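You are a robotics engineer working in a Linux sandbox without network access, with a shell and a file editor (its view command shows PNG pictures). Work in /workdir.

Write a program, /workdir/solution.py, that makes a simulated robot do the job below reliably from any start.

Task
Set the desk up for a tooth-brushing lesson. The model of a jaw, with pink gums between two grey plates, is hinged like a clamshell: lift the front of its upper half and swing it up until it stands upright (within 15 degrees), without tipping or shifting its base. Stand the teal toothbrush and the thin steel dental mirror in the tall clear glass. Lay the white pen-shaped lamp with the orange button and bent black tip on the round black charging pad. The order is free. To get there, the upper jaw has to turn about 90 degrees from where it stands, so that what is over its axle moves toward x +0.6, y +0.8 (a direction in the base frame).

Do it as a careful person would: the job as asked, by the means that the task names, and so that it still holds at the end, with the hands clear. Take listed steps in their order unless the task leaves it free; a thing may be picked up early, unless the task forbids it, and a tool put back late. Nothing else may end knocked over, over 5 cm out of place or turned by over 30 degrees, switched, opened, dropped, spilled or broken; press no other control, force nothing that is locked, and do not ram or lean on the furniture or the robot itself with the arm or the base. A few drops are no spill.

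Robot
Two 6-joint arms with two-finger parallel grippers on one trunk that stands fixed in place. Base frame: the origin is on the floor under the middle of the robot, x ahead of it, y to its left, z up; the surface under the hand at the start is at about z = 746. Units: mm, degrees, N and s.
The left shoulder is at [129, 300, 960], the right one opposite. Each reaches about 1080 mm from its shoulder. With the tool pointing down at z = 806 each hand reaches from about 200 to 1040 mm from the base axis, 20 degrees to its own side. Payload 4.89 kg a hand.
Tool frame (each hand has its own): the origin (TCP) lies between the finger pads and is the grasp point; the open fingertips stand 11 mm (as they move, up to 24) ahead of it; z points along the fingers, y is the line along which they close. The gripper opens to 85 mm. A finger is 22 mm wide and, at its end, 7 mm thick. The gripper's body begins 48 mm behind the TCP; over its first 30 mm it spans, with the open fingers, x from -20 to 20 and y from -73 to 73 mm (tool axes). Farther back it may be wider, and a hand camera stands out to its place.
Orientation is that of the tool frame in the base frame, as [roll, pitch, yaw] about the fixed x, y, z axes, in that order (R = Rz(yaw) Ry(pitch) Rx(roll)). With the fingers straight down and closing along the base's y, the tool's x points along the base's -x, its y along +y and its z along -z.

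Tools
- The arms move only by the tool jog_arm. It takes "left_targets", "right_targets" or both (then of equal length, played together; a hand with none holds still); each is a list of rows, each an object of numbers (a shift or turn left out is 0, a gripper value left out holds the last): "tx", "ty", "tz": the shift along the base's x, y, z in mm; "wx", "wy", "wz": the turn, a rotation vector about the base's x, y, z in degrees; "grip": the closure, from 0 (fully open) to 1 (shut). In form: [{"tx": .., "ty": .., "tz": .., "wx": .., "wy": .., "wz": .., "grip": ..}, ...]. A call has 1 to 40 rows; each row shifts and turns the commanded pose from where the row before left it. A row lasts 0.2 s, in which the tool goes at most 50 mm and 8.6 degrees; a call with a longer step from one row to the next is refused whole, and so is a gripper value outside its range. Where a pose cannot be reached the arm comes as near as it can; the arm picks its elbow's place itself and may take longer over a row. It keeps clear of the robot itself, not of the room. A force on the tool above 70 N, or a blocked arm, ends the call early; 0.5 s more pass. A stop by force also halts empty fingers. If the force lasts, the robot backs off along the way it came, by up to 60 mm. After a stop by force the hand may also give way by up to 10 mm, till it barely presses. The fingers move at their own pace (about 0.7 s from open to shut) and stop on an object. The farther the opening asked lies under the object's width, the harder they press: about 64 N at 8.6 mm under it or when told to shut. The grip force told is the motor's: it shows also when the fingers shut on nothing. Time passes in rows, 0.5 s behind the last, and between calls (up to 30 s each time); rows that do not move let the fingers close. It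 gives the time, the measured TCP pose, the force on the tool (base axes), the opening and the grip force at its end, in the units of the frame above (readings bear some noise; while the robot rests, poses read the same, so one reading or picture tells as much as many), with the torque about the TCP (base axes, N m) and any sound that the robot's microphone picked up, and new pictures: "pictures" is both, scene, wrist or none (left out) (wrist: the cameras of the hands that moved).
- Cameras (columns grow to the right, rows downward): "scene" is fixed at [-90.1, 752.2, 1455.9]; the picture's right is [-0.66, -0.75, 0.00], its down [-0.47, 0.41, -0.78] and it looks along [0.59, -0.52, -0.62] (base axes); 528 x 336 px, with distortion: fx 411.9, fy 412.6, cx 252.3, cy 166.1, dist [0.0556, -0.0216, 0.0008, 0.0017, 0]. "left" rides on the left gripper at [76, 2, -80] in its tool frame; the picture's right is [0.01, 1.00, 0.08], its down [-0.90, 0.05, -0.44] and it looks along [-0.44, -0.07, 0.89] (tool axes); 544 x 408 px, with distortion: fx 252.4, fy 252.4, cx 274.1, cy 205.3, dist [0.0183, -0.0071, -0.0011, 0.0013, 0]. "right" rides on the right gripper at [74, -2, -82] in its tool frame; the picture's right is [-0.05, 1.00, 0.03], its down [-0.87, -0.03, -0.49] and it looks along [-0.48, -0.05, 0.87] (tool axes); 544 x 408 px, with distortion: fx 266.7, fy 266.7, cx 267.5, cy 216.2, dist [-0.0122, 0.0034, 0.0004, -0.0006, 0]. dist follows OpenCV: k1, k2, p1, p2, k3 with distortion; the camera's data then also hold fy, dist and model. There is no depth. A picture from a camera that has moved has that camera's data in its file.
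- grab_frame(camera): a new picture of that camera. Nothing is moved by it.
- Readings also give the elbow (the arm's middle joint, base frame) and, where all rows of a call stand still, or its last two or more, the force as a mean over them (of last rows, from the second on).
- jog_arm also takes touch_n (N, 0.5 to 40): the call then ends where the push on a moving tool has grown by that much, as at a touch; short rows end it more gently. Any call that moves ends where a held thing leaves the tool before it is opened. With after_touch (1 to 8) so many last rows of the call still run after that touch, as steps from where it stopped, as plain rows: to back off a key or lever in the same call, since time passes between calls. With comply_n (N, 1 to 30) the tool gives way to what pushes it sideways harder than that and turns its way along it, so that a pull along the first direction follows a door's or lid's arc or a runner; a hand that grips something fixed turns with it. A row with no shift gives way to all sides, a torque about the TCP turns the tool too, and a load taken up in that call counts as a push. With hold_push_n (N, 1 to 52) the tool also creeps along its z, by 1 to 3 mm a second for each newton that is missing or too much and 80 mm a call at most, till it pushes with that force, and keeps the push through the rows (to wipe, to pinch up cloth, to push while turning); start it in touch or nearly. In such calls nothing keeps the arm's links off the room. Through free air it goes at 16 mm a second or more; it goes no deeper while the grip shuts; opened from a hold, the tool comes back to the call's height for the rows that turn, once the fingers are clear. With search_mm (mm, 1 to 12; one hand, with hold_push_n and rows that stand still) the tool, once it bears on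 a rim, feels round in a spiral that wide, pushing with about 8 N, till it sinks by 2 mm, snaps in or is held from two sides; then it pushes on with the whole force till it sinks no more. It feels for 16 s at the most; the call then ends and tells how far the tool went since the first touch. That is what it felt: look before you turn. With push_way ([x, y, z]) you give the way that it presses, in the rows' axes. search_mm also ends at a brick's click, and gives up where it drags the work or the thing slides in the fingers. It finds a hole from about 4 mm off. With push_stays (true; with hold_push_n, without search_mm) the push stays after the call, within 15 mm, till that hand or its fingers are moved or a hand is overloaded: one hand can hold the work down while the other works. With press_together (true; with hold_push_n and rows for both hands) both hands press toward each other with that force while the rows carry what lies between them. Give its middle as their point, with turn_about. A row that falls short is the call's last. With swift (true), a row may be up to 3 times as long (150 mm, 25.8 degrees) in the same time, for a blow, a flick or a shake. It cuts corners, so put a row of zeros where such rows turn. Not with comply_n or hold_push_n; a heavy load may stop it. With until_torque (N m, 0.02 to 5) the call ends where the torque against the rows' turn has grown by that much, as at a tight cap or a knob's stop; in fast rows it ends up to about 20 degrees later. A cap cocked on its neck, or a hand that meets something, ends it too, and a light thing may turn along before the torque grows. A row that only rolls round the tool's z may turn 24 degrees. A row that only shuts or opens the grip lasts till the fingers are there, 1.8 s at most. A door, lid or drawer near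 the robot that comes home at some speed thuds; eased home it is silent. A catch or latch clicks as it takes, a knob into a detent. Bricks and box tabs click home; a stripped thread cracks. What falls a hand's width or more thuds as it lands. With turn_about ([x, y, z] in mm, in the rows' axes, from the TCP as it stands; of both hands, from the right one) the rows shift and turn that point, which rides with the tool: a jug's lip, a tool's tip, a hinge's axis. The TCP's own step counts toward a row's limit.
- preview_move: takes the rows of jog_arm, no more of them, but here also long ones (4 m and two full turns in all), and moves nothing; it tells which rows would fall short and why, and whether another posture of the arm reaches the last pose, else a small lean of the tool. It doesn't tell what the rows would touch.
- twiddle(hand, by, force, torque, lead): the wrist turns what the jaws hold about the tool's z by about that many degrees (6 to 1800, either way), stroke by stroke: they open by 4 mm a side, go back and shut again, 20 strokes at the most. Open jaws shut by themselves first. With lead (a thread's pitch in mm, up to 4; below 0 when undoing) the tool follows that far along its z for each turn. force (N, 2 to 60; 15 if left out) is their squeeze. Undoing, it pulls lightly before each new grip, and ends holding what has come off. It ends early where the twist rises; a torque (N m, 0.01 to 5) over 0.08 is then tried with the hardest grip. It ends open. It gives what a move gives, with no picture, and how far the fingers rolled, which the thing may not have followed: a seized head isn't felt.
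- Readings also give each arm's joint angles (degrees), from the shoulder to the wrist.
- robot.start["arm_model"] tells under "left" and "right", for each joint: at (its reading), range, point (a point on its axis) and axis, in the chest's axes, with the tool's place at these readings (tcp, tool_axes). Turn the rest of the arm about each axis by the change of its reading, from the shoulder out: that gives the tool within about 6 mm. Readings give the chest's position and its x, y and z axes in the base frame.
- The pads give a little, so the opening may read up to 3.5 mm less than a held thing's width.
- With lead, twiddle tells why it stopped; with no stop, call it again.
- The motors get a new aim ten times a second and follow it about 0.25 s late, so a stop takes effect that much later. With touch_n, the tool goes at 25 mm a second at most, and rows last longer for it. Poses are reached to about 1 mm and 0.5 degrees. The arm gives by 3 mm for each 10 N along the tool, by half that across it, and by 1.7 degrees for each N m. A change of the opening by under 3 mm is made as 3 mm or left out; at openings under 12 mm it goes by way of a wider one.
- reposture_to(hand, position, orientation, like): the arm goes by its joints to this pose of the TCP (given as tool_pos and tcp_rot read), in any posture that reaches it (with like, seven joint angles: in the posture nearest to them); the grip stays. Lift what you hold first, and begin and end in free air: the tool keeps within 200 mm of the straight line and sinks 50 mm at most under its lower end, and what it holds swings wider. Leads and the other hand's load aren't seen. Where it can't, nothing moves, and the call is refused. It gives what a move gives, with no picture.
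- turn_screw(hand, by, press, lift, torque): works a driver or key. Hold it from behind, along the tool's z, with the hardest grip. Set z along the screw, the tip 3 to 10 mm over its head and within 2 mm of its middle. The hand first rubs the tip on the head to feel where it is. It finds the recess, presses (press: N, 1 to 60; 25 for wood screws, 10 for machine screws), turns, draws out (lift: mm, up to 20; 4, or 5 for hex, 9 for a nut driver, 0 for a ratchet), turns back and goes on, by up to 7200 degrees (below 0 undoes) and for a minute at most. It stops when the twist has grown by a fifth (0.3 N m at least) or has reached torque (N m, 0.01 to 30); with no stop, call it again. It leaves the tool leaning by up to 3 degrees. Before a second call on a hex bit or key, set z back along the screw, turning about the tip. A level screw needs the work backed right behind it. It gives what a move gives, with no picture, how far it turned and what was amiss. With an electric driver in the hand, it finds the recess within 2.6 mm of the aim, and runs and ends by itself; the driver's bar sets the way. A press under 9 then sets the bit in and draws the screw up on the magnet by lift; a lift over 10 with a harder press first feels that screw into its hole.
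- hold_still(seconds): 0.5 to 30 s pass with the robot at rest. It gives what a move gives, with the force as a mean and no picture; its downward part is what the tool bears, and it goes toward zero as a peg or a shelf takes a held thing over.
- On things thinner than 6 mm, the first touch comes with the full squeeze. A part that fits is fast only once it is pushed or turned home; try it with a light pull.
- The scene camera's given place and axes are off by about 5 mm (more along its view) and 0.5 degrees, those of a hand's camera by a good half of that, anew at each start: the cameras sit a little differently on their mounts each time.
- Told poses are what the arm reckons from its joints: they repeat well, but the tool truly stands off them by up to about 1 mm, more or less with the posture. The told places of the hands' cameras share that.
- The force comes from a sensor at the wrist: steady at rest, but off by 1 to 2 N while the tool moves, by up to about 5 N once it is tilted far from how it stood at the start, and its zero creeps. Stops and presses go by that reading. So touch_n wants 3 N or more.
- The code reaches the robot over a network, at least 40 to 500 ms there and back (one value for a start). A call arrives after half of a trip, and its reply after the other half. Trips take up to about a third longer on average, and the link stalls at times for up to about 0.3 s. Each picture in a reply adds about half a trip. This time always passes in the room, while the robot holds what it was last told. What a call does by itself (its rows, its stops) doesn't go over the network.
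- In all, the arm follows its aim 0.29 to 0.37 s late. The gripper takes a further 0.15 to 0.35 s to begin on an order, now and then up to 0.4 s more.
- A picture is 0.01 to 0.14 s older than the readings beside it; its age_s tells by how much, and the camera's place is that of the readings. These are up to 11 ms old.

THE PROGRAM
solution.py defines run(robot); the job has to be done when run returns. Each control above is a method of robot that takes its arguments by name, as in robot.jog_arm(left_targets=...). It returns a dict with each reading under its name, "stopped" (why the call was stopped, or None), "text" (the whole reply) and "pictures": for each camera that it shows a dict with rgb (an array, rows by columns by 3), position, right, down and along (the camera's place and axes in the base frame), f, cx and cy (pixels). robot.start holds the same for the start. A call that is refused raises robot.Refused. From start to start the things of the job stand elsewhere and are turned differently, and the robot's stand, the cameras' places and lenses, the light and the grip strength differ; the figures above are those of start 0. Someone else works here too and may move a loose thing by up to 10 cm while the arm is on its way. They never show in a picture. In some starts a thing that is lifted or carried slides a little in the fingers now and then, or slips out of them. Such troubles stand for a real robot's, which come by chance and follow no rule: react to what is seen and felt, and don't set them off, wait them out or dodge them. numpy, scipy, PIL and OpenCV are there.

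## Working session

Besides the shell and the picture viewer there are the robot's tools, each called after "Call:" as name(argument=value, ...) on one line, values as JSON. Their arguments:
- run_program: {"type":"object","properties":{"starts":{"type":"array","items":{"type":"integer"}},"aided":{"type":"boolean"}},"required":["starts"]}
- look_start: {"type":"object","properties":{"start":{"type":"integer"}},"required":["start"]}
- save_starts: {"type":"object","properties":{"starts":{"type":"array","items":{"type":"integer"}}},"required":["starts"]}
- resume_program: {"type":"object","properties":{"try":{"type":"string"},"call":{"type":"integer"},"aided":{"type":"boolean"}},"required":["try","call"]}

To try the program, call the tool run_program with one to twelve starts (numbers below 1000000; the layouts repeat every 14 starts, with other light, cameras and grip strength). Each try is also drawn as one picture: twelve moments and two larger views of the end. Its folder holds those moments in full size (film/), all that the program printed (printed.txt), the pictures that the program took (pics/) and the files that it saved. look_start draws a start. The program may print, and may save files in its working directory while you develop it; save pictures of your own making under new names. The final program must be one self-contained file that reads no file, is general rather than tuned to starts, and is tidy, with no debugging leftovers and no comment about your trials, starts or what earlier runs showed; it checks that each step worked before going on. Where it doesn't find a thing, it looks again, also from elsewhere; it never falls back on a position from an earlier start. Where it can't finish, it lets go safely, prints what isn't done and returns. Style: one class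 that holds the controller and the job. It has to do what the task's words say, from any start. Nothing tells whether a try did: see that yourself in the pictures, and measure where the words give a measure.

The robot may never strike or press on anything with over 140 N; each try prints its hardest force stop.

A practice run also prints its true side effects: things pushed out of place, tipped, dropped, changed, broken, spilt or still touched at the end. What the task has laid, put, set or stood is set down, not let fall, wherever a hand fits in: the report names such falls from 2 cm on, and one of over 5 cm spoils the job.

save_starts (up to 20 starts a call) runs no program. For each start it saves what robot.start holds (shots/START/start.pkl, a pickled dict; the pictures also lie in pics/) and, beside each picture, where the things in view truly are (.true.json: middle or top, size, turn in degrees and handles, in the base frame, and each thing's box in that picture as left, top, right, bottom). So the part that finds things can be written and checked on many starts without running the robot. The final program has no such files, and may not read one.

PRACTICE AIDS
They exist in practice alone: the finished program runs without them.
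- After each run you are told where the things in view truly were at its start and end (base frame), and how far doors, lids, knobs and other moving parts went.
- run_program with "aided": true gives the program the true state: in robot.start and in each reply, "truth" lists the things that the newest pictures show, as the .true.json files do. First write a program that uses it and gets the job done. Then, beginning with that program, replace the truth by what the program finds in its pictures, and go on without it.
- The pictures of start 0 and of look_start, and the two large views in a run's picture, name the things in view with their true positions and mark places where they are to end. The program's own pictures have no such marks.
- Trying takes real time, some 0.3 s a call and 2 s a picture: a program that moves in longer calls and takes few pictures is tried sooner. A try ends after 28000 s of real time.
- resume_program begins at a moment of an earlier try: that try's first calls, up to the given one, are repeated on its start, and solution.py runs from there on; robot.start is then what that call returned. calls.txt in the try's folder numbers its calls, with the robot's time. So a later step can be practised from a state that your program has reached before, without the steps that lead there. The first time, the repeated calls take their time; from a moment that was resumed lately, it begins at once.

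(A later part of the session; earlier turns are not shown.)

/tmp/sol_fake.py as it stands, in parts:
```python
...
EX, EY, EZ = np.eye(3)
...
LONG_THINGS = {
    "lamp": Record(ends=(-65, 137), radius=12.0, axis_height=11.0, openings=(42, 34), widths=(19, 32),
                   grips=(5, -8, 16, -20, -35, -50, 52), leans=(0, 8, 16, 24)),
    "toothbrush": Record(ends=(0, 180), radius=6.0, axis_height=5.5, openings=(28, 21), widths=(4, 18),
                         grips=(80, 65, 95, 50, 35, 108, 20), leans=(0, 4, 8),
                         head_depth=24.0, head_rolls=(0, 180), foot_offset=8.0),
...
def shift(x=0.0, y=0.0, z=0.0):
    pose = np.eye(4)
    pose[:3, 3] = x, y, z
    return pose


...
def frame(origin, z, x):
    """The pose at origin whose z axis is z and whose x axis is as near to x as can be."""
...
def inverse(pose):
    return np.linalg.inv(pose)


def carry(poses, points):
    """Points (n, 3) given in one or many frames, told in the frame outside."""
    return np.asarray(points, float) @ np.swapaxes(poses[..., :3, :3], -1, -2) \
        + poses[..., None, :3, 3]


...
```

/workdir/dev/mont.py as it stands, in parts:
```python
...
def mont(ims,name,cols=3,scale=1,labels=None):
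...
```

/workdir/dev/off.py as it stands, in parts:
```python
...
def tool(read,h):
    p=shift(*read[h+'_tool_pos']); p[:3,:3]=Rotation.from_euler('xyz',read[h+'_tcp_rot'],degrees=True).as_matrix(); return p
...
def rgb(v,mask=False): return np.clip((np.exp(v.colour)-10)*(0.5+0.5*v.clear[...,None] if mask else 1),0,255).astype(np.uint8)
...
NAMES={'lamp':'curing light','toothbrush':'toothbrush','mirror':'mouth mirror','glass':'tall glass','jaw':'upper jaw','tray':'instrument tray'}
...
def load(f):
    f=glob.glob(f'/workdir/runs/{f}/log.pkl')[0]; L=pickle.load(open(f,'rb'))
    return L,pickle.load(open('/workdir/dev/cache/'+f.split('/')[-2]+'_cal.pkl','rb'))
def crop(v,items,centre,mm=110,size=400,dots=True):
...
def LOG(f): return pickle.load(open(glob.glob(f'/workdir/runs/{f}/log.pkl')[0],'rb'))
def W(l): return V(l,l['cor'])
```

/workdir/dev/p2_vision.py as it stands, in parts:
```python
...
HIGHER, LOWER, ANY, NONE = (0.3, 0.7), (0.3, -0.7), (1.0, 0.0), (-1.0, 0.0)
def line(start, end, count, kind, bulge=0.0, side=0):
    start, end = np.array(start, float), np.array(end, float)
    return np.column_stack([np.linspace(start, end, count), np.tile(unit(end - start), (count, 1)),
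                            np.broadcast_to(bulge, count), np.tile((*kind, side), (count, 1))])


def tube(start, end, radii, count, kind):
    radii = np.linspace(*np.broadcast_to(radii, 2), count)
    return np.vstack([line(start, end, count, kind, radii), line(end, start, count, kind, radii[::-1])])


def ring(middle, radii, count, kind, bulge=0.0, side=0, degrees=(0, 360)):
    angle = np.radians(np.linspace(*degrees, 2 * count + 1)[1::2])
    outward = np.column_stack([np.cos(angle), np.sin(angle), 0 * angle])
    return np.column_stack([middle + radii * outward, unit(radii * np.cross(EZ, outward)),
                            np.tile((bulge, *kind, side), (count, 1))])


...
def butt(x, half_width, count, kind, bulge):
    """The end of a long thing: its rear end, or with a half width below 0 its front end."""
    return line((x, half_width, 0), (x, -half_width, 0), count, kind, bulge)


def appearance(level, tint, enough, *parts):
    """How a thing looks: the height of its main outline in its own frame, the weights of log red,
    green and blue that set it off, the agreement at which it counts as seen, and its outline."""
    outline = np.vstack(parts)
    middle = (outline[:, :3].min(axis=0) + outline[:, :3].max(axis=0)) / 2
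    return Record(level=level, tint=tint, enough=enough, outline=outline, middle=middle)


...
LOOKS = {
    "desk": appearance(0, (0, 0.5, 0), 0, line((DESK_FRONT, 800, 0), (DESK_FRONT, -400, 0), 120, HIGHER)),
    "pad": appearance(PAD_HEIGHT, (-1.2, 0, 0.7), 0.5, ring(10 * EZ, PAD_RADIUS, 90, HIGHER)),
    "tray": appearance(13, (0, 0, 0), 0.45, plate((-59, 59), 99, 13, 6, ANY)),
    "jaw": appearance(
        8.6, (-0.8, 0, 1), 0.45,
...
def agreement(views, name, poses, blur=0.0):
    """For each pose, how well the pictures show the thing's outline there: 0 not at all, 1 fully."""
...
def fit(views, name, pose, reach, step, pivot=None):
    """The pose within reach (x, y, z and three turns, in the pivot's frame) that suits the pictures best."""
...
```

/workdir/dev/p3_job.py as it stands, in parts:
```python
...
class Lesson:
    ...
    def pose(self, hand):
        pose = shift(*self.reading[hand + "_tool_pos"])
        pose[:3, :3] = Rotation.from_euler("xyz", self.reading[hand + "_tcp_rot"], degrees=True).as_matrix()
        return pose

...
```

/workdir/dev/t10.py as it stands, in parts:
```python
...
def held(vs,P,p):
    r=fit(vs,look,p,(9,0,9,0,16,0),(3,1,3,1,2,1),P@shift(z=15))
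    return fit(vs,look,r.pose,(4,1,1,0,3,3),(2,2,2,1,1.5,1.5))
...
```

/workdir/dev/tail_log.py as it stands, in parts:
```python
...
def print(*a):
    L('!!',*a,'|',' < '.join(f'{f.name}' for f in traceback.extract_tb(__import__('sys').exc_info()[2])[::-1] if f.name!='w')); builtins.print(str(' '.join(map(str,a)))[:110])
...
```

```bash
cd /workdir/dev; export OMP_NUM_THREADS=1; cat > t13.py <<'EOF'
from off import *
ims=[]
for f,i in (('006_start0',34),('009_start19',53),('009_start22',25),('009_start18',44)):
    L=LOG(f); a,b=L[i],L[i+1]; h=b['cam']; n,rel=b['loads'][h]; T=tool(b['read'],h); side,own=W(a),W(b); name='held '+n; rod=T@rel
    r=fit([side], name, rod, (12, 0, 12, 0, 24, 0), (3, 0, 3, 0, 1.5, 0), pivot=T @ shift(z=16)); r=fit([side,own], name, r.pose, (1, 1, 1, 0, 1, 0), 1.2, pivot=T @ shift(z=16))
    t=b['T'][NAMES[n]]; c=np.array(t['centre'],float)
    e=carry(inverse(r.pose),[c])[0]-(np.mean(LONG_THINGS[n].ends),0,0); e0=carry(inverse(rod),[c])[0]-(np.mean(LONG_THINGS[n].ends),0,0)
    print(f,n,e,e0)
    xs=np.arange(-40,41,3.)
    for vs in ([side],[own],[side,own]):
        print((100*agreement(vs,name,np.array([r.pose@shift(e[0]-2+x) for x in xs]))).astype(int))
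    ims+=[crop(side,[(name,r.pose)],c,110,420),rgb(own,True)]
mont(ims,'a.png',4) if mont.__code__.co_argcount>2 else mont(ims,'a.png')
EOF
cat mont.py; python t13.py
```

```text
import numpy as np, cv2
from PIL import Image
def mont(ims,name,cols=3,scale=1,labels=None):
    ims=[cv2.resize(np.ascontiguousarray(i),None,fx=scale,fy=scale,interpolation=cv2.INTER_CUBIC if scale>1 else cv2.INTER_AREA) for i in ims]
    ims=[np.dstack([i]*3) if i.ndim==2 else i for i in ims]
    H=max(i.shape[0] for i in ims);W=max(i.shape[1] for i in ims)
    M=np.zeros((H*((len(ims)+cols-1)//cols),W*cols,3),np.uint8)
    for k,i in enumerate(ims):
        M[k//cols*H:k//cols*H+i.shape[0],k%cols*W:k%cols*W+i.shape[1]]=i
        cv2.putText(M,str(k) if labels is None else str(labels[k]),(k%cols*W+3,k//cols*H+14),0,0.45,(255,255,0),1)
    Image.fromarray(M).save(name)
006_start0 mirror [9.4 0.6 1.1] [ 0.8  0.  -0.1]
[33 37 35 35 38 37 41 36 39 42 41 46 42 45 42 37 33 27 28 23 16 20 13 16 12  7  9]
[ 8  9 14 17 17 12 20 18 20 24 18 36 28 35 41 24 32 25 25 22 12 21 12 11 16  5 14]
[22 24 26 28 29 26 32 28 30 34 30 42 35 40 42 31 33 26 26 23 14 21 13 14 14  6 12]
009_start19 mirror [13.3 -0.8 -0.3] [-0.2  0.1 -0.8]
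[26 28 29 32 35 38 39 40 44 41 44 42 42 41 38 38 31 24 26 22 20 19 20 20 14 13 12]
[21 20 22 22 17 20 24 27 23 23 21 22 29 31 41 29 24 19 13 11  7  3  0  4  1  0  3]
[24 24 26 28 27 29 32 34 34 33 33 33 37 37 39 35 28 22 21 18 15 13 11 14  9  8  9]
009_start22 mirror [ 0.9  0.6 -0.6] [ 1.7 -0.1 -0.4]
[27 33 34 34 36 38 41 42 42 45 44 42 46 46 46 42 33 30 24 22 18 13 13 11 11  8  3]
[ 8  7 10  6 14 15 18 19 17 28 20 26 26 29 40 18 22 17 11 18  8  9  6  4  9  0  2]
[19 21 23 21 26 28 31 32 31 37 33 34 36 38 43 30 28 23 18 20 13 11 10  8 10  3  2]
009_start18 toothbrush [2.1 0.6 0.9] [-0.8  0.6  1.3]
[16 20 17 22 21 24 25 29 27 28 32 36 35 47 45 43 41 41 40 41 39 42 43 43 47 50 48]
[19 22 22 26 26 32 35 40 43 40 38 40 43 47 47 45 40 38 35 40 34 27 32 31 32 30 29]
[17 21 19 24 23 27 29 34 34 33 35 38 39 47 46 45 41 40 38 41 37 36 38 38 40 41 40]
```

View /workdir/dev/a.png

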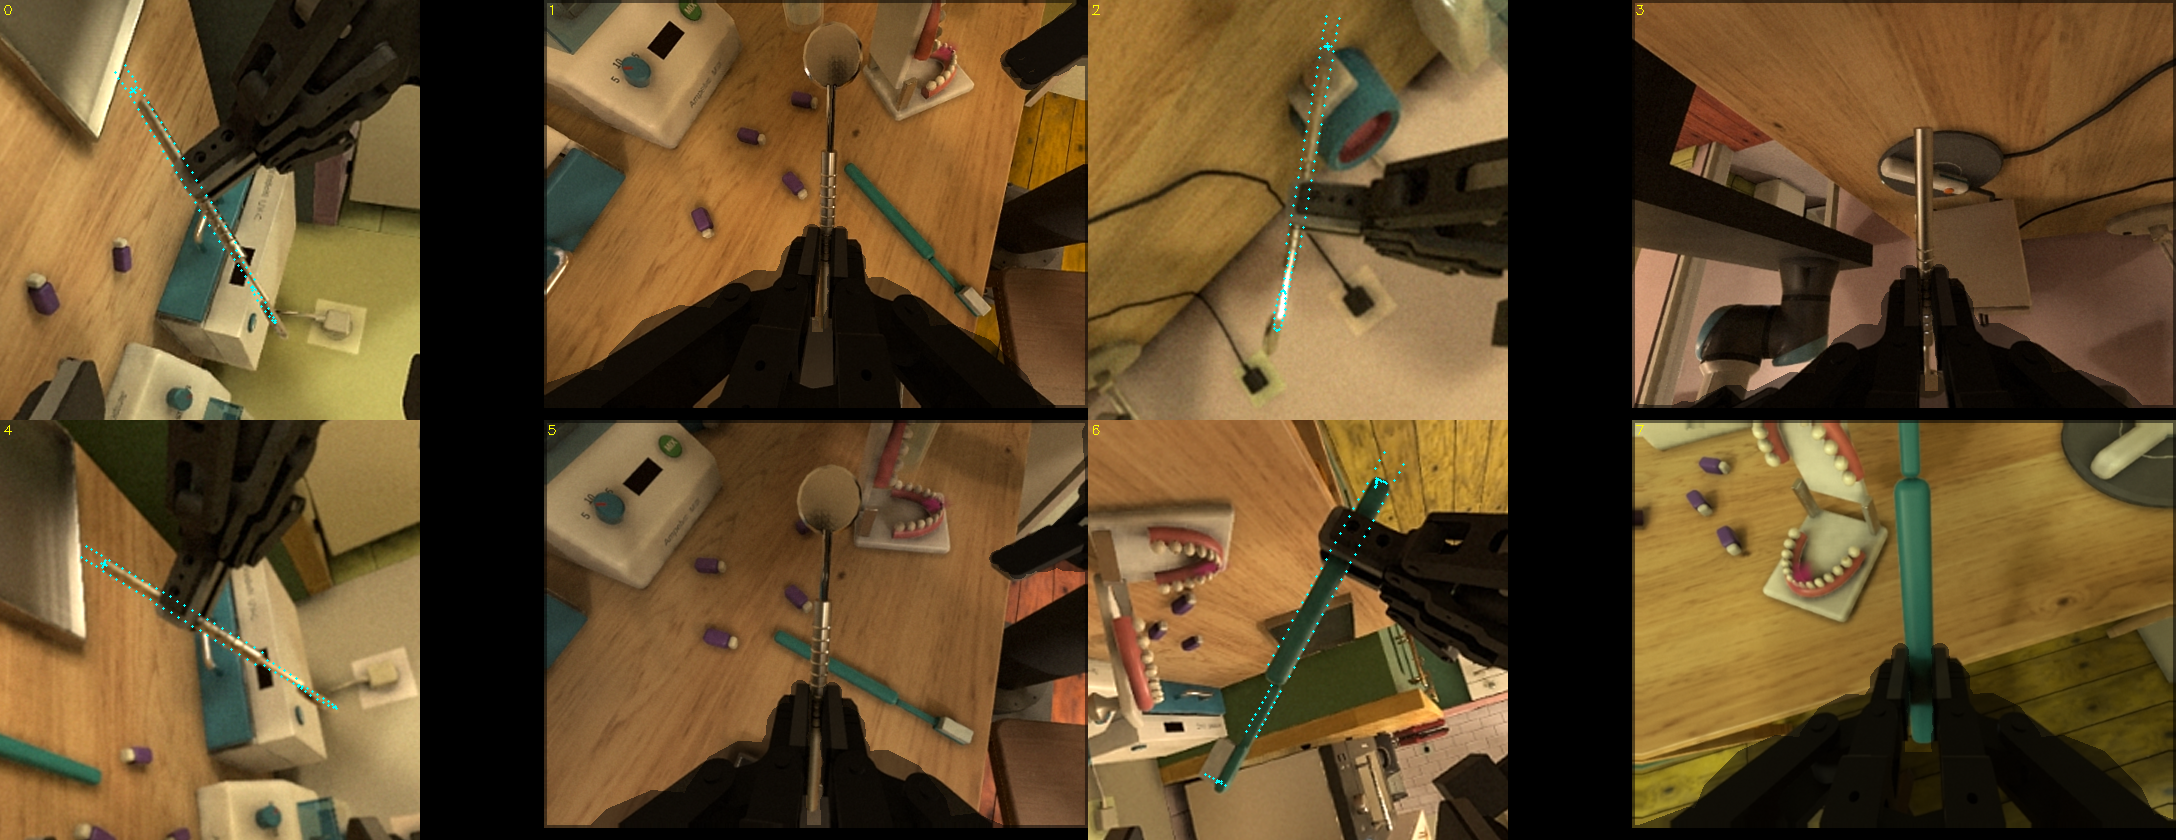

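```bash
cd /workdir/dev; export OMP_NUM_THREADS=1; cat > t12.py <<'EOF'
from off import *
def old(side,own,name,rod,T,by_head):
    f=fit([side], name, rod, (12, 0, 12, 0, 24, 0), (3, 0, 3, 0, 1.5, 0), pivot=T @ shift(z=16))
    return fit([side,own], name, f.pose, (1, 1, 1, 6 * by_head, 1, 0), 1.2, pivot=T @ shift(z=16))
def new(side,own,name,rod,T,by_head):
    piv=frame(carry(T,[16*EZ])[0],np.cross(rod[:3,0],T[:3,1]),rod[:3,0])
    R=15 if by_head else 48
    f=fit([side], name, rod, (R, 0, 12, 0, 24, 0), (3, 0, 3, 0, 1.5, 0), pivot=piv)
    f=fit([side,own], name, f.pose, (0, 1, 1, 0, 1, 6 * by_head), 1.2, pivot=piv)
    sl=np.arange(-R,R,0.5); back=carry(inverse(f.pose),[piv[:3,3]])[0,0]-carry(inverse(rod),[piv[:3,3]])[0,0]
    P=np.array([f.pose@shift(back+s) for s in sl]); p=P[np.argmax(agreement([side,own],name,P)-0.0007*np.abs(sl))]
    return fit([side,own], name, p, (0, 1, 1, 0, 1, by_head), 1.2, pivot=piv)
for f in sys.argv[1:]:
    L=LOG(f)
    idx=[i for i,l in enumerate(L) if l['tag'].endswith('measure_load')][::2]
    for i in idx:
        a,b=L[i],L[i+1]; h=b['cam']; n,rel=b['loads'][h]; T=tool(b['read'],h); side,own=W(a),W(b); bh='hand_over' not in a['tag']
        t=b['T'][NAMES[n]]; out=f'{f[4:]:8} {i} {n[:4]} {bh:d}'
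        for g,off in ((old,0),(new,0),(new,10 if bh else 30),(new,-10 if bh else -30)):
            t0=time.process_time(); r=g(side,own,'held '+n,T@rel@shift(off),T,bh)
            e=carry(inverse(r.pose),[t['centre']])[0]-(np.mean(LONG_THINGS[n].ends),0,0)
            out+=f' | {r.score:.2f} {e[0]:3.0f},{np.hypot(*e[1:]):.0f}'
        print(out,flush=True)
EOF
(python t12.py 006_start0 009_start19 009_start22 009_start18 009_start15 009_start16 009_start17 > /tmp/a.txt &  python t12.py 006_start10 006_start6 006_start7 008_start9 009_start25 009_start26 009_start27 > /tmp/b.txt; wait); cat /tmp/a.txt /tmp/b.txt | sort -k4,4 -k3,3
```

```text
start0   34 mirr 0 | 0.43   9,1 | 0.48  -1,1 | 0.48  -1,1 | 0.48  -1,1
start10  34 mirr 0 | 0.48   2,0 | 0.47   4,1 | 0.47   3,0 | 0.47   4,0
start15  25 mirr 0 | 0.47   2,1 | 0.47   2,1 | 0.47   2,1 | 0.47   1,1
start16  25 mirr 0 | 0.38  -1,1 | 0.43   1,1 | 0.43   1,1 | 0.43   1,1
start17  25 mirr 0 | 0.50   2,0 | 0.48   2,1 | 0.52   2,1 | 0.52   2,1
start18  28 mirr 0 | 0.48   1,1 | 0.48   1,1 | 0.47   1,1 | 0.48   1,1
start18  30 mirr 0 | 0.42   3,1 | 0.42   3,1 | 0.42   3,1 | 0.42   3,1
start19  53 mirr 0 | 0.36  13,1 | 0.40  -0,1 | 0.40  -0,1 | 0.40  -0,1
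start22  25 mirr 0 | 0.48   1,1 | 0.40  21,2 | 0.44   2,1 | 0.40  21,2
start25  25 mirr 0 | 0.51   1,2 | 0.50   0,2 | 0.50   0,2 | 0.51   1,2
start26  20 mirr 0 | 0.39   2,1 | 0.38   0,1 | 0.38   0,1 | 0.40   0,1
start27  30 mirr 0 | 0.45   1,2 | 0.46  -2,2 | 0.45  -2,2 | 0.45   2,2
start6   31 mirr 0 | 0.42   3,0 | 0.45  -0,1 | 0.46   0,1 | 0.45  -0,1
start7   34 mirr 0 | 0.48   3,1 | 0.52  -0,1 | 0.52  -0,1 | 0.52  -0,1
start0   44 toot 0 | 0.51   3,1 | 0.52  -1,1 | 0.52  -1,1 | 0.51   3,1
start10  44 toot 0 | 0.66   0,3 | 0.65   1,3 | 0.65   1,3 | 0.65   1,3
start15  35 toot 0 | 0.59   1,2 | 0.60  -1,1 | 0.60  -1,1 | 0.60  -1,1
start16  35 toot 0 | 0.64  -2,1 | 0.66   0,1 | 0.66   0,1 | 0.66   0,1
start17  35 toot 0 | 0.55   2,2 | 0.55  -0,2 | 0.55  -0,2 | 0.55  -0,2
start18  42 toot 0 | 0.62   1,2 | 0.62   1,2 | 0.62   1,2 | 0.62   1,2
start18  44 toot 0 | 0.48   2,1 | 0.48   2,1 | 0.48   2,1 | 0.48   2,1
start19  63 toot 0 | 0.60  -1,2 | 0.60  -1,2 | 0.60  -1,2 | 0.60  -0,2
start22  35 toot 0 | 0.54   5,3 | 0.56  -1,3 | 0.56  -1,3 | 0.54   5,3
start25  35 toot 0 | 0.68  -0,2 | 0.67  -0,2 | 0.67  -0,2 | 0.67  -0,2
start26  30 toot 0 | 0.55   0,3 | 0.55   0,3 | 0.55   0,3 | 0.55   0,3
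start27  40 toot 0 | 0.62   0,0 | 0.62   0,1 | 0.62   0,0 | 0.62   0,1
start6   41 toot 0 | 0.61   0,2 | 0.60  -0,2 | 0.60  -0,2 | 0.60   0,2
start7   81 toot 0 | 0.55   2,2 | 0.58  -1,2 | 0.58  -1,2 | 0.58  -1,2
start0   36 mirr 1 | 0.52   8,1 | 0.52   8,1 | 0.52   8,1 | 0.52   8,1
start10  36 mirr 1 | 0.57   1,1 | 0.57   1,1 | 0.58   1,1 | 0.57   4,1
start15  27 mirr 1 | 0.44  -2,1 | 0.44  -2,1 | 0.44  -2,1 | 0.44  -2,1
start16  27 mirr 1 | 0.41   0,1 | 0.40  -0,1 | 0.40  -0,0 | 0.40  -0,0
start17  27 mirr 1 | 0.51   2,1 | 0.50   3,1 | 0.51   2,1 | 0.51   2,1
start18  34 mirr 1 | 0.56   1,2 | 0.56   0,2 | 0.56   1,2 | 0.56   1,2
start19  55 mirr 1 | 0.51   4,1 | 0.53   8,2 | 0.53   6,1 | 0.52   9,1
start22  27 mirr 1 | 0.38   4,1 | 0.43   0,1 | 0.43   0,1 | 0.44   0,1
start25  27 mirr 1 | 0.52   4,1 | 0.53   2,1 | 0.53   2,0 | 0.53   2,1
start26  22 mirr 1 | 0.51  10,1 | 0.50  10,7 | 0.51  10,1 | 0.51  10,1
start27  32 mirr 1 | 0.52  -1,1 | 0.52   0,2 | 0.52   0,2 | 0.52   0,2
start6   33 mirr 1 | 0.58   0,0 | 0.58   0,0 | 0.58   0,0 | 0.58   0,0
start7   36 mirr 1 | 0.57   1,0 | 0.57   1,0 | 0.57   1,0 | 0.57   1,0
start0   46 toot 1 | 0.60   2,2 | 0.59   1,2 | 0.59   1,2 | 0.59   1,2
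start10  46 toot 1 | 0.66   3,3 | 0.66   3,3 | 0.66   3,3 | 0.66   3,3
start15  37 toot 1 | 0.64   2,2 | 0.63   2,2 | 0.63   2,2 | 0.63   2,2
start16  37 toot 1 | 0.62   0,2 | 0.63  -1,2 | 0.63  -1,2 | 0.62   1,1
start17  37 toot 1 | 0.65   1,2 | 0.65   1,2 | 0.65   1,2 | 0.65   1,2
start17  49 toot 1 | 0.62   2,2 | 0.62   1,2 | 0.62   1,2 | 0.62   1,2
start18  46 toot 1 | 0.66  -0,0 | 0.66   0,0 | 0.66   0,0 | 0.66   0,0
start19  65 toot 1 | 0.60   5,2 | 0.59   4,2 | 0.59   4,2 | 0.59   4,2
start22  37 toot 1 | 0.61   4,2 | 0.61   4,2 | 0.61   4,2 | 0.61   4,2
start25  37 toot 1 | 0.62   4,2 | 0.61   3,3 | 0.62   3,2 | 0.61   3,3
start26  32 toot 1 | 0.61   0,3 | 0.60   1,3 | 0.60   1,3 | 0.60   1,3
start27  42 toot 1 | 0.62  -1,1 | 0.61  -0,1 | 0.61  -0,1 | 0.61  -0,1
start6   43 toot 1 | 0.57   1,3 | 0.57   1,3 | 0.57   1,3 | 0.57   1,3
start7   83 toot 1 | 0.62   0,1 | 0.62  -0,1 | 0.62   0,2 | 0.61   1,2
```

```bash
cd /workdir/dev; export OMP_NUM_THREADS=1; cat > t13.py <<'EOF'
from off import *
ims=[]
for f,i in (('006_start0',36),('009_start19',55),('009_start26',22),('009_start22',27)):
    L=LOG(f); a,b=L[i],L[i+1]; h=b['cam']; n,rel=b['loads'][h]; T=tool(b['read'],h); side,own=W(a),W(b); name='held '+n; rod=T@rel
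    r=fit([side], name, rod, (12, 0, 12, 0, 24, 0), (3, 0, 3, 0, 1.5, 0), pivot=T @ shift(z=16)); r=fit([side,own], name, r.pose, (1, 1, 1, 6, 1, 0), 1.2, pivot=T @ shift(z=16))
    t=b['T'][NAMES[n]]; c=np.array(t['centre'],float)
    e=carry(inverse(r.pose),[c])[0]-(np.mean(LONG_THINGS[n].ends),0,0); e0=carry(inverse(rod),[c])[0]-(np.mean(LONG_THINGS[n].ends),0,0)
    print(f,n,e,e0,t.get('size'),t.get('foot_top_z'),r.pose[2,3])
    xs=np.arange(-15,16,1.)
    for vs in ([side],[own],[side,own]):
        print((100*agreement(vs,name,np.array([r.pose@shift(e[0]+x) for x in xs]))).astype(int))
    ims+=[crop(side,[(name,r.pose)],c,110,420),rgb(own,True)]
mont(ims,'a.png',4)
EOF
python t13.py
```

```text
006_start0 mirror [7.9 0.8 0.7] [10.   1.1 -3.2] [150.0, 21.0, 7.0] [924.0, 1074.0] 916.3673111163849
[46 43 40 44 52 49 46 51 50 54 51 51 54 50 56 49 47 48 45 47 44 45 41 34 41 40 35 31 32 36 33]
[38 39 43 46 43 46 50 51 48 48 50 48 44 43 41 43 38 39 38 35 33 31 28 31 26 22 23 26 22 18 24]
[43 42 41 45 49 48 48 51 50 52 51 50 50 48 50 47 44 45 42 43 40 40 36 33 35 33 30 29 28 29 29]
009_start19 mirror [ 4.1 -0.3  1.4] [14.7 11.  -3.5] [150.0, 21.0, 7.0] [928.0, 1080.0] 927.2592399309876
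[43 47 51 50 51 51 55 55 52 50 48 51 50 50 52 50 50 47 44 45 41 41 41 38 36 34 37 34 31 31 32]
[40 41 43 44 42 42 40 41 44 48 51 50 51 49 50 48 45 43 45 45 44 43 43 39 43 45 36 37 41 43 37]
[42 45 48 48 48 48 50 50 49 50 49 51 51 50 51 49 48 46 45 45 43 43 42 38 39 39 37 36 36 37 35]
009_start26 mirror [10.1 -0.7  0.8] [10.  -0.7 -2.6] [150.0, 21.0, 7.0] [934.0, 1085.0] 925.7578304636439
[45 44 44 45 51 56 53 51 50 52 52 50 50 50 53 54 51 46 42 46 46 42 40 36 36 36 36 32 29 32 32]
[38 36 35 37 40 40 37 37 40 40 38 35 34 33 33 32 31 31 31 31 29 28 27 28 27 28 30 28 25 24 24]
[43 41 41 43 47 50 47 46 47 48 47 45 44 44 46 46 44 41 38 41 40 37 36 34 33 33 34 31 28 29 29]
009_start22 mirror [ 4.1 -1.1 -0.3] [ 0.7 -0.2  2.2] [150.0, 21.0, 7.0] [915.0, 1066.0] 911.9422735141795
[26 25 17 19 28 32 30 24 26 32 42 42 34 35 41 45 40 33 29 31 38 31 20 21 27 29 25 14 14 20 23]
[19 21 23 21 21 23 24 22 22 23 25 27 26 25 28 34 35 33 31 32 35 35 31 28 29 32 31 31 30 31 31]
[24 24 19 20 26 29 28 24 25 29 36 37 31 31 36 41 39 34 30 32 37 33 24 24 28 30 28 21 21 25 26]
```

View /workdir/dev/a.png

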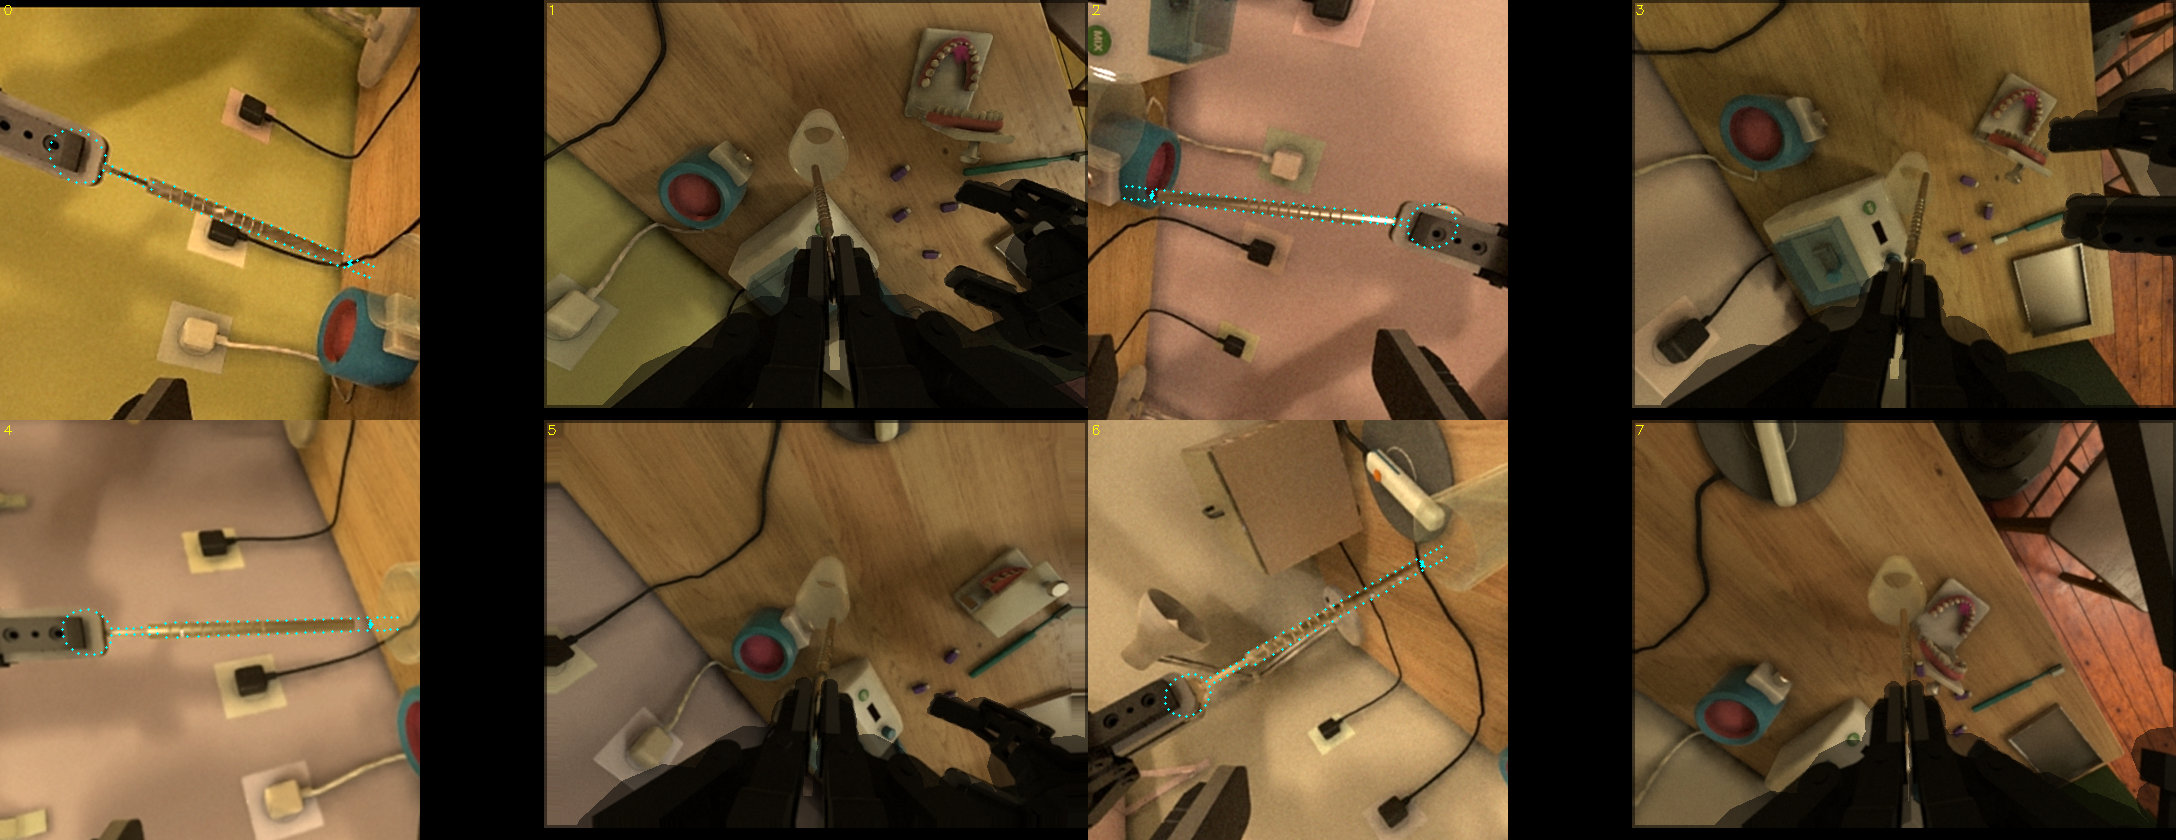

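```bash
cd /workdir/dev; export OMP_NUM_THREADS=1; cat > t14.py <<'EOF'
from off import *
import os
c='/tmp/held.pkl'
if not os.path.exists(c):
    D=[]
    for f in sorted(glob.glob('/workdir/runs/00[69]_start*/log.pkl')+glob.glob('/workdir/runs/01*_start*/log.pkl')):
        L=pickle.load(open(f,'rb'))
        for i in [i for i,l in enumerate(L) if l['tag'].endswith('measure_load')][::2]:
            if L[i+1]['T']: D.append((f.split('/')[-2][4:],i,L[i],L[i+1]))
    pickle.dump(D,open(c,'wb'))
D=pickle.load(open(c,'rb'))
def new(side,own,name,rod,T,by_head,pen=0.0007):
    piv=frame(carry(T,[16*EZ])[0],np.cross(rod[:3,0],T[:3,1]),rod[:3,0])
    R=15 if by_head else 42
    f=fit([side], name, rod, (R, 0, 12, 0, 24, 0), (3, 0, 3, 0, 1.5, 0), pivot=piv)
    sl=np.arange(-R,R,0.6); back=carry(inverse(f.pose),[piv[:3,3]])[0,0]-carry(inverse(rod),[piv[:3,3]])[0,0]
    f=fit([side,own], name, f.pose@shift(back), (0, 1, 1, 0, 1, 6 * by_head), 1.2, pivot=piv)
    P=np.array([f.pose@shift(s) for s in sl]); p=P[np.argmax(agreement([side,own],name,P)-pen*np.abs(sl))]
    return fit([side,own], name, p, (0, 1, 1, 0, 1, by_head), 1.2, pivot=piv)
def new2(side,own,name,rod,T,by_head,pen=0.0007):
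    piv=frame(carry(T,[16*EZ])[0],np.cross(rod[:3,0],T[:3,1]),rod[:3,0])
    R=15 if by_head else 42
    f=fit([side], name, rod, (R, 0, 12, 0, 24, 0), (3, 0, 3, 0, 1.5, 0), pivot=piv)
    return fit([side,own], name, f.pose, (R, 1, 1, 0, 1, 6 * by_head), 1.2, pivot=piv)
def mirror(nb,nn,ring_n,sh):
    parts=[tube((2, 0, 0), (106, 0, 0), 3.4, 22, ANY), butt(0, 2, nb, ANY, 0), line((0, 0, -2), (0, 0, 2), nb, ANY),
        tube((110, 0, 0), (127, 0, 0), 1.5, 6, ANY), tube((-14, 0, 0), (-2, 0, 0), 3.4, nn, NONE)]
    if nn>4: parts.append(tube((2,0,0),(14,0,0),3.4,nn-3,ANY))
    if ring_n: parts.append(ring((140, 0, -1), 10.3, ring_n, ANY))
    if sh: parts+=[butt(107.5, 3, sh, ANY, 0), line((107.5, 0, -3), (107.5, 0, 3), sh, ANY)]
    LOOKS['held mirror']=appearance(0,(0,0,0),.2,*parts)
def test(g,which='mirror'):
    E={0:[],1:[]}; S=[]
    for f,i,a,b in D:
        h=b['cam']; n,rel=b['loads'][h]
        if n!=which: continue
        T=tool(b['read'],h); a.setdefault('v',W(a)); b.setdefault('v',W(b)); bh='hand_over' not in a['tag']; t=b['T'][NAMES[n]]
        for off in (0,8,-8) if bh else (0,25,-25):
            r=g(a['v'],b['v'],'held '+n,T@rel@shift(off),T,bh); S.append(r.score)
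            e=carry(inverse(r.pose),[t['centre']])[0]-(np.mean(LONG_THINGS[n].ends),0,0); E[bh].append((e[0],np.hypot(*e[1:])))
    for k in E: e=np.array(E[k]); print('  ',k,'ax',np.sort(np.abs(e[:,0]))[-7:],'mean %.1f'%np.abs(e[:,0]).mean(),'lat',np.sort(e[:,1])[-3:],end='')
    print(' min %.2f'%min(S),flush=True)
if __name__=='__main__':
    g=globals()[sys.argv[1]]
    for v in ((5,4,20,0),(10,4,20,0),(10,8,20,0),(10,8,10,0),(10,8,0,0),(10,8,12,5)):
        mirror(*v); print(g.__name__,v,end=''); test(g)
    test(g,'toothbrush')
EOF
python -c "import t14"; (python t14.py new > /tmp/a.txt & python t14.py new2 > /tmp/b.txt; wait); cat /tmp/a.txt /tmp/b.txt
```

```text
new (5, 4, 20, 0)   0 ax [ 3.8 18.8 24.  24.8 25.2 26.2 26.5] mean 4.2 lat [2.2 2.2 2.3]   1 ax [ 6.   8.2  9.3  9.5  9.8 10.3 10.5] mean 2.6 lat [1.8 2.4 7.2] min 0.33
new (10, 4, 20, 0)   0 ax [18.8 22.4 24.  24.7 25.2 26.5 26.8] mean 4.8 lat [2.3 2.3 2.4]   1 ax [ 8.1  8.2  8.6  9.4  9.8 10.2 12.8] mean 3.5 lat [5.8 6.2 6.5] min 0.29
new (10, 8, 20, 0)   0 ax [ 3.6  3.8  6.9 23.6 25.3 26.2 26.5] mean 3.7 lat [ 4.   4.5 16.7]   1 ax [ 6.4  6.6  8.2  8.2 10.3 16.5 21.3] mean 3.2 lat [ 7.4 10.1 10.4] min 0.27
new (10, 8, 10, 0)   0 ax [ 4.7  4.9  5.1 15.9 23.6 26.5 26.9] mean 3.7 lat [ 4.   4.  17.9]   1 ax [ 6.1  6.4  7.6  8.9  9.7 13.8 22.6] mean 3.5 lat [ 6.8  8.7 10.3] min 0.29
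new (10, 8, 0, 0)   0 ax [ 5.4  9.9 15.9 19.8 21.7 23.6 26.9] mean 4.8 lat [ 4.3 17.2 17.4]   1 ax [ 6.9  7.6  8.3  9.2 10.3 15.1 22.9] mean 4.1 lat [7.6 9.  9.7] min 0.31
new (10, 8, 12, 5)   0 ax [ 3.2  3.5  3.9 22.1 22.3 23.6 26.5] mean 3.4 lat [ 4.   4.3 17.8]   1 ax [ 6.1  7.   7.6 10.3 12.9 15.1 21.2] mean 3.4 lat [ 6.4  9.  10.4] min 0.24
   0 ax [1.6 1.9 2.3 2.4 3.  6.3 9.8] mean 1.1 lat [3.1 3.6 3.8]   1 ax [ 3.2  3.8  4.   5.9  6.4 10.3 11.2] mean 2.0 lat [2.9 3.2 3.3] min 0.46
new2 (5, 4, 20, 0)   0 ax [2.2 2.2 2.2 2.3 3.2 3.3 3.4] mean 1.3 lat [2.1 2.1 2.2]   1 ax [ 7.6  7.6  8.   8.  10.  10.1 10.1] mean 2.4 lat [1.8 1.9 1.9] min 0.36
new2 (10, 4, 20, 0)   0 ax [2.2 2.2 2.3 2.4 3.2 3.3 3.3] mean 1.3 lat [2.1 2.1 2.2]   1 ax [ 4.6  4.6  7.5  7.6 10.  10.  10.1] mean 2.6 lat [1.7 1.8 1.8] min 0.35
new2 (10, 8, 20, 0)   0 ax [2.2 2.3 2.3 3.1 3.3 3.3 3.3] mean 1.3 lat [ 3.9  4.1 16.4]   1 ax [2.1 2.2 2.2 4.2 4.2 4.2 7.5] mean 1.3 lat [2.  2.  2.1] min 0.30
new2 (10, 8, 10, 0)   0 ax [4.1 4.8 4.9 4.9 5.1 5.1 5.2] mean 2.0 lat [ 4.   4.  17.2]   1 ax [2.2 2.6 2.8 3.4 4.4 4.6 4.6] mean 1.4 lat [2.  2.  2.1] min 0.32
new2 (10, 8, 0, 0)   0 ax [ 4.9  4.9  5.   5.3  5.3  5.3 17.1] mean 3.1 lat [ 4.  17.2 17.2]   1 ax [ 4.5  4.5  5.   5.5  7.5  7.6 12.7] mean 2.4 lat [2.  2.3 3.2] min 0.33
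new2 (10, 8, 12, 5)   0 ax [2.8 2.8 2.8 3.2 3.2 3.3 3.3] mean 1.8 lat [ 4.   4.  17.3]   1 ax [ 3.6  7.2  7.2  7.3  7.4  7.7 12.7] mean 2.7 lat [4.3 4.3 4.3] min 0.27
   0 ax [1.4 1.5 1.5 1.6 2.1 2.1 2.2] mean 0.7 lat [3.1 3.1 3.1]   1 ax [3.8 4.8 4.9 4.9 6.2 6.3 6.4] mean 2.0 lat [2.9 2.9 3. ] min 0.48
```

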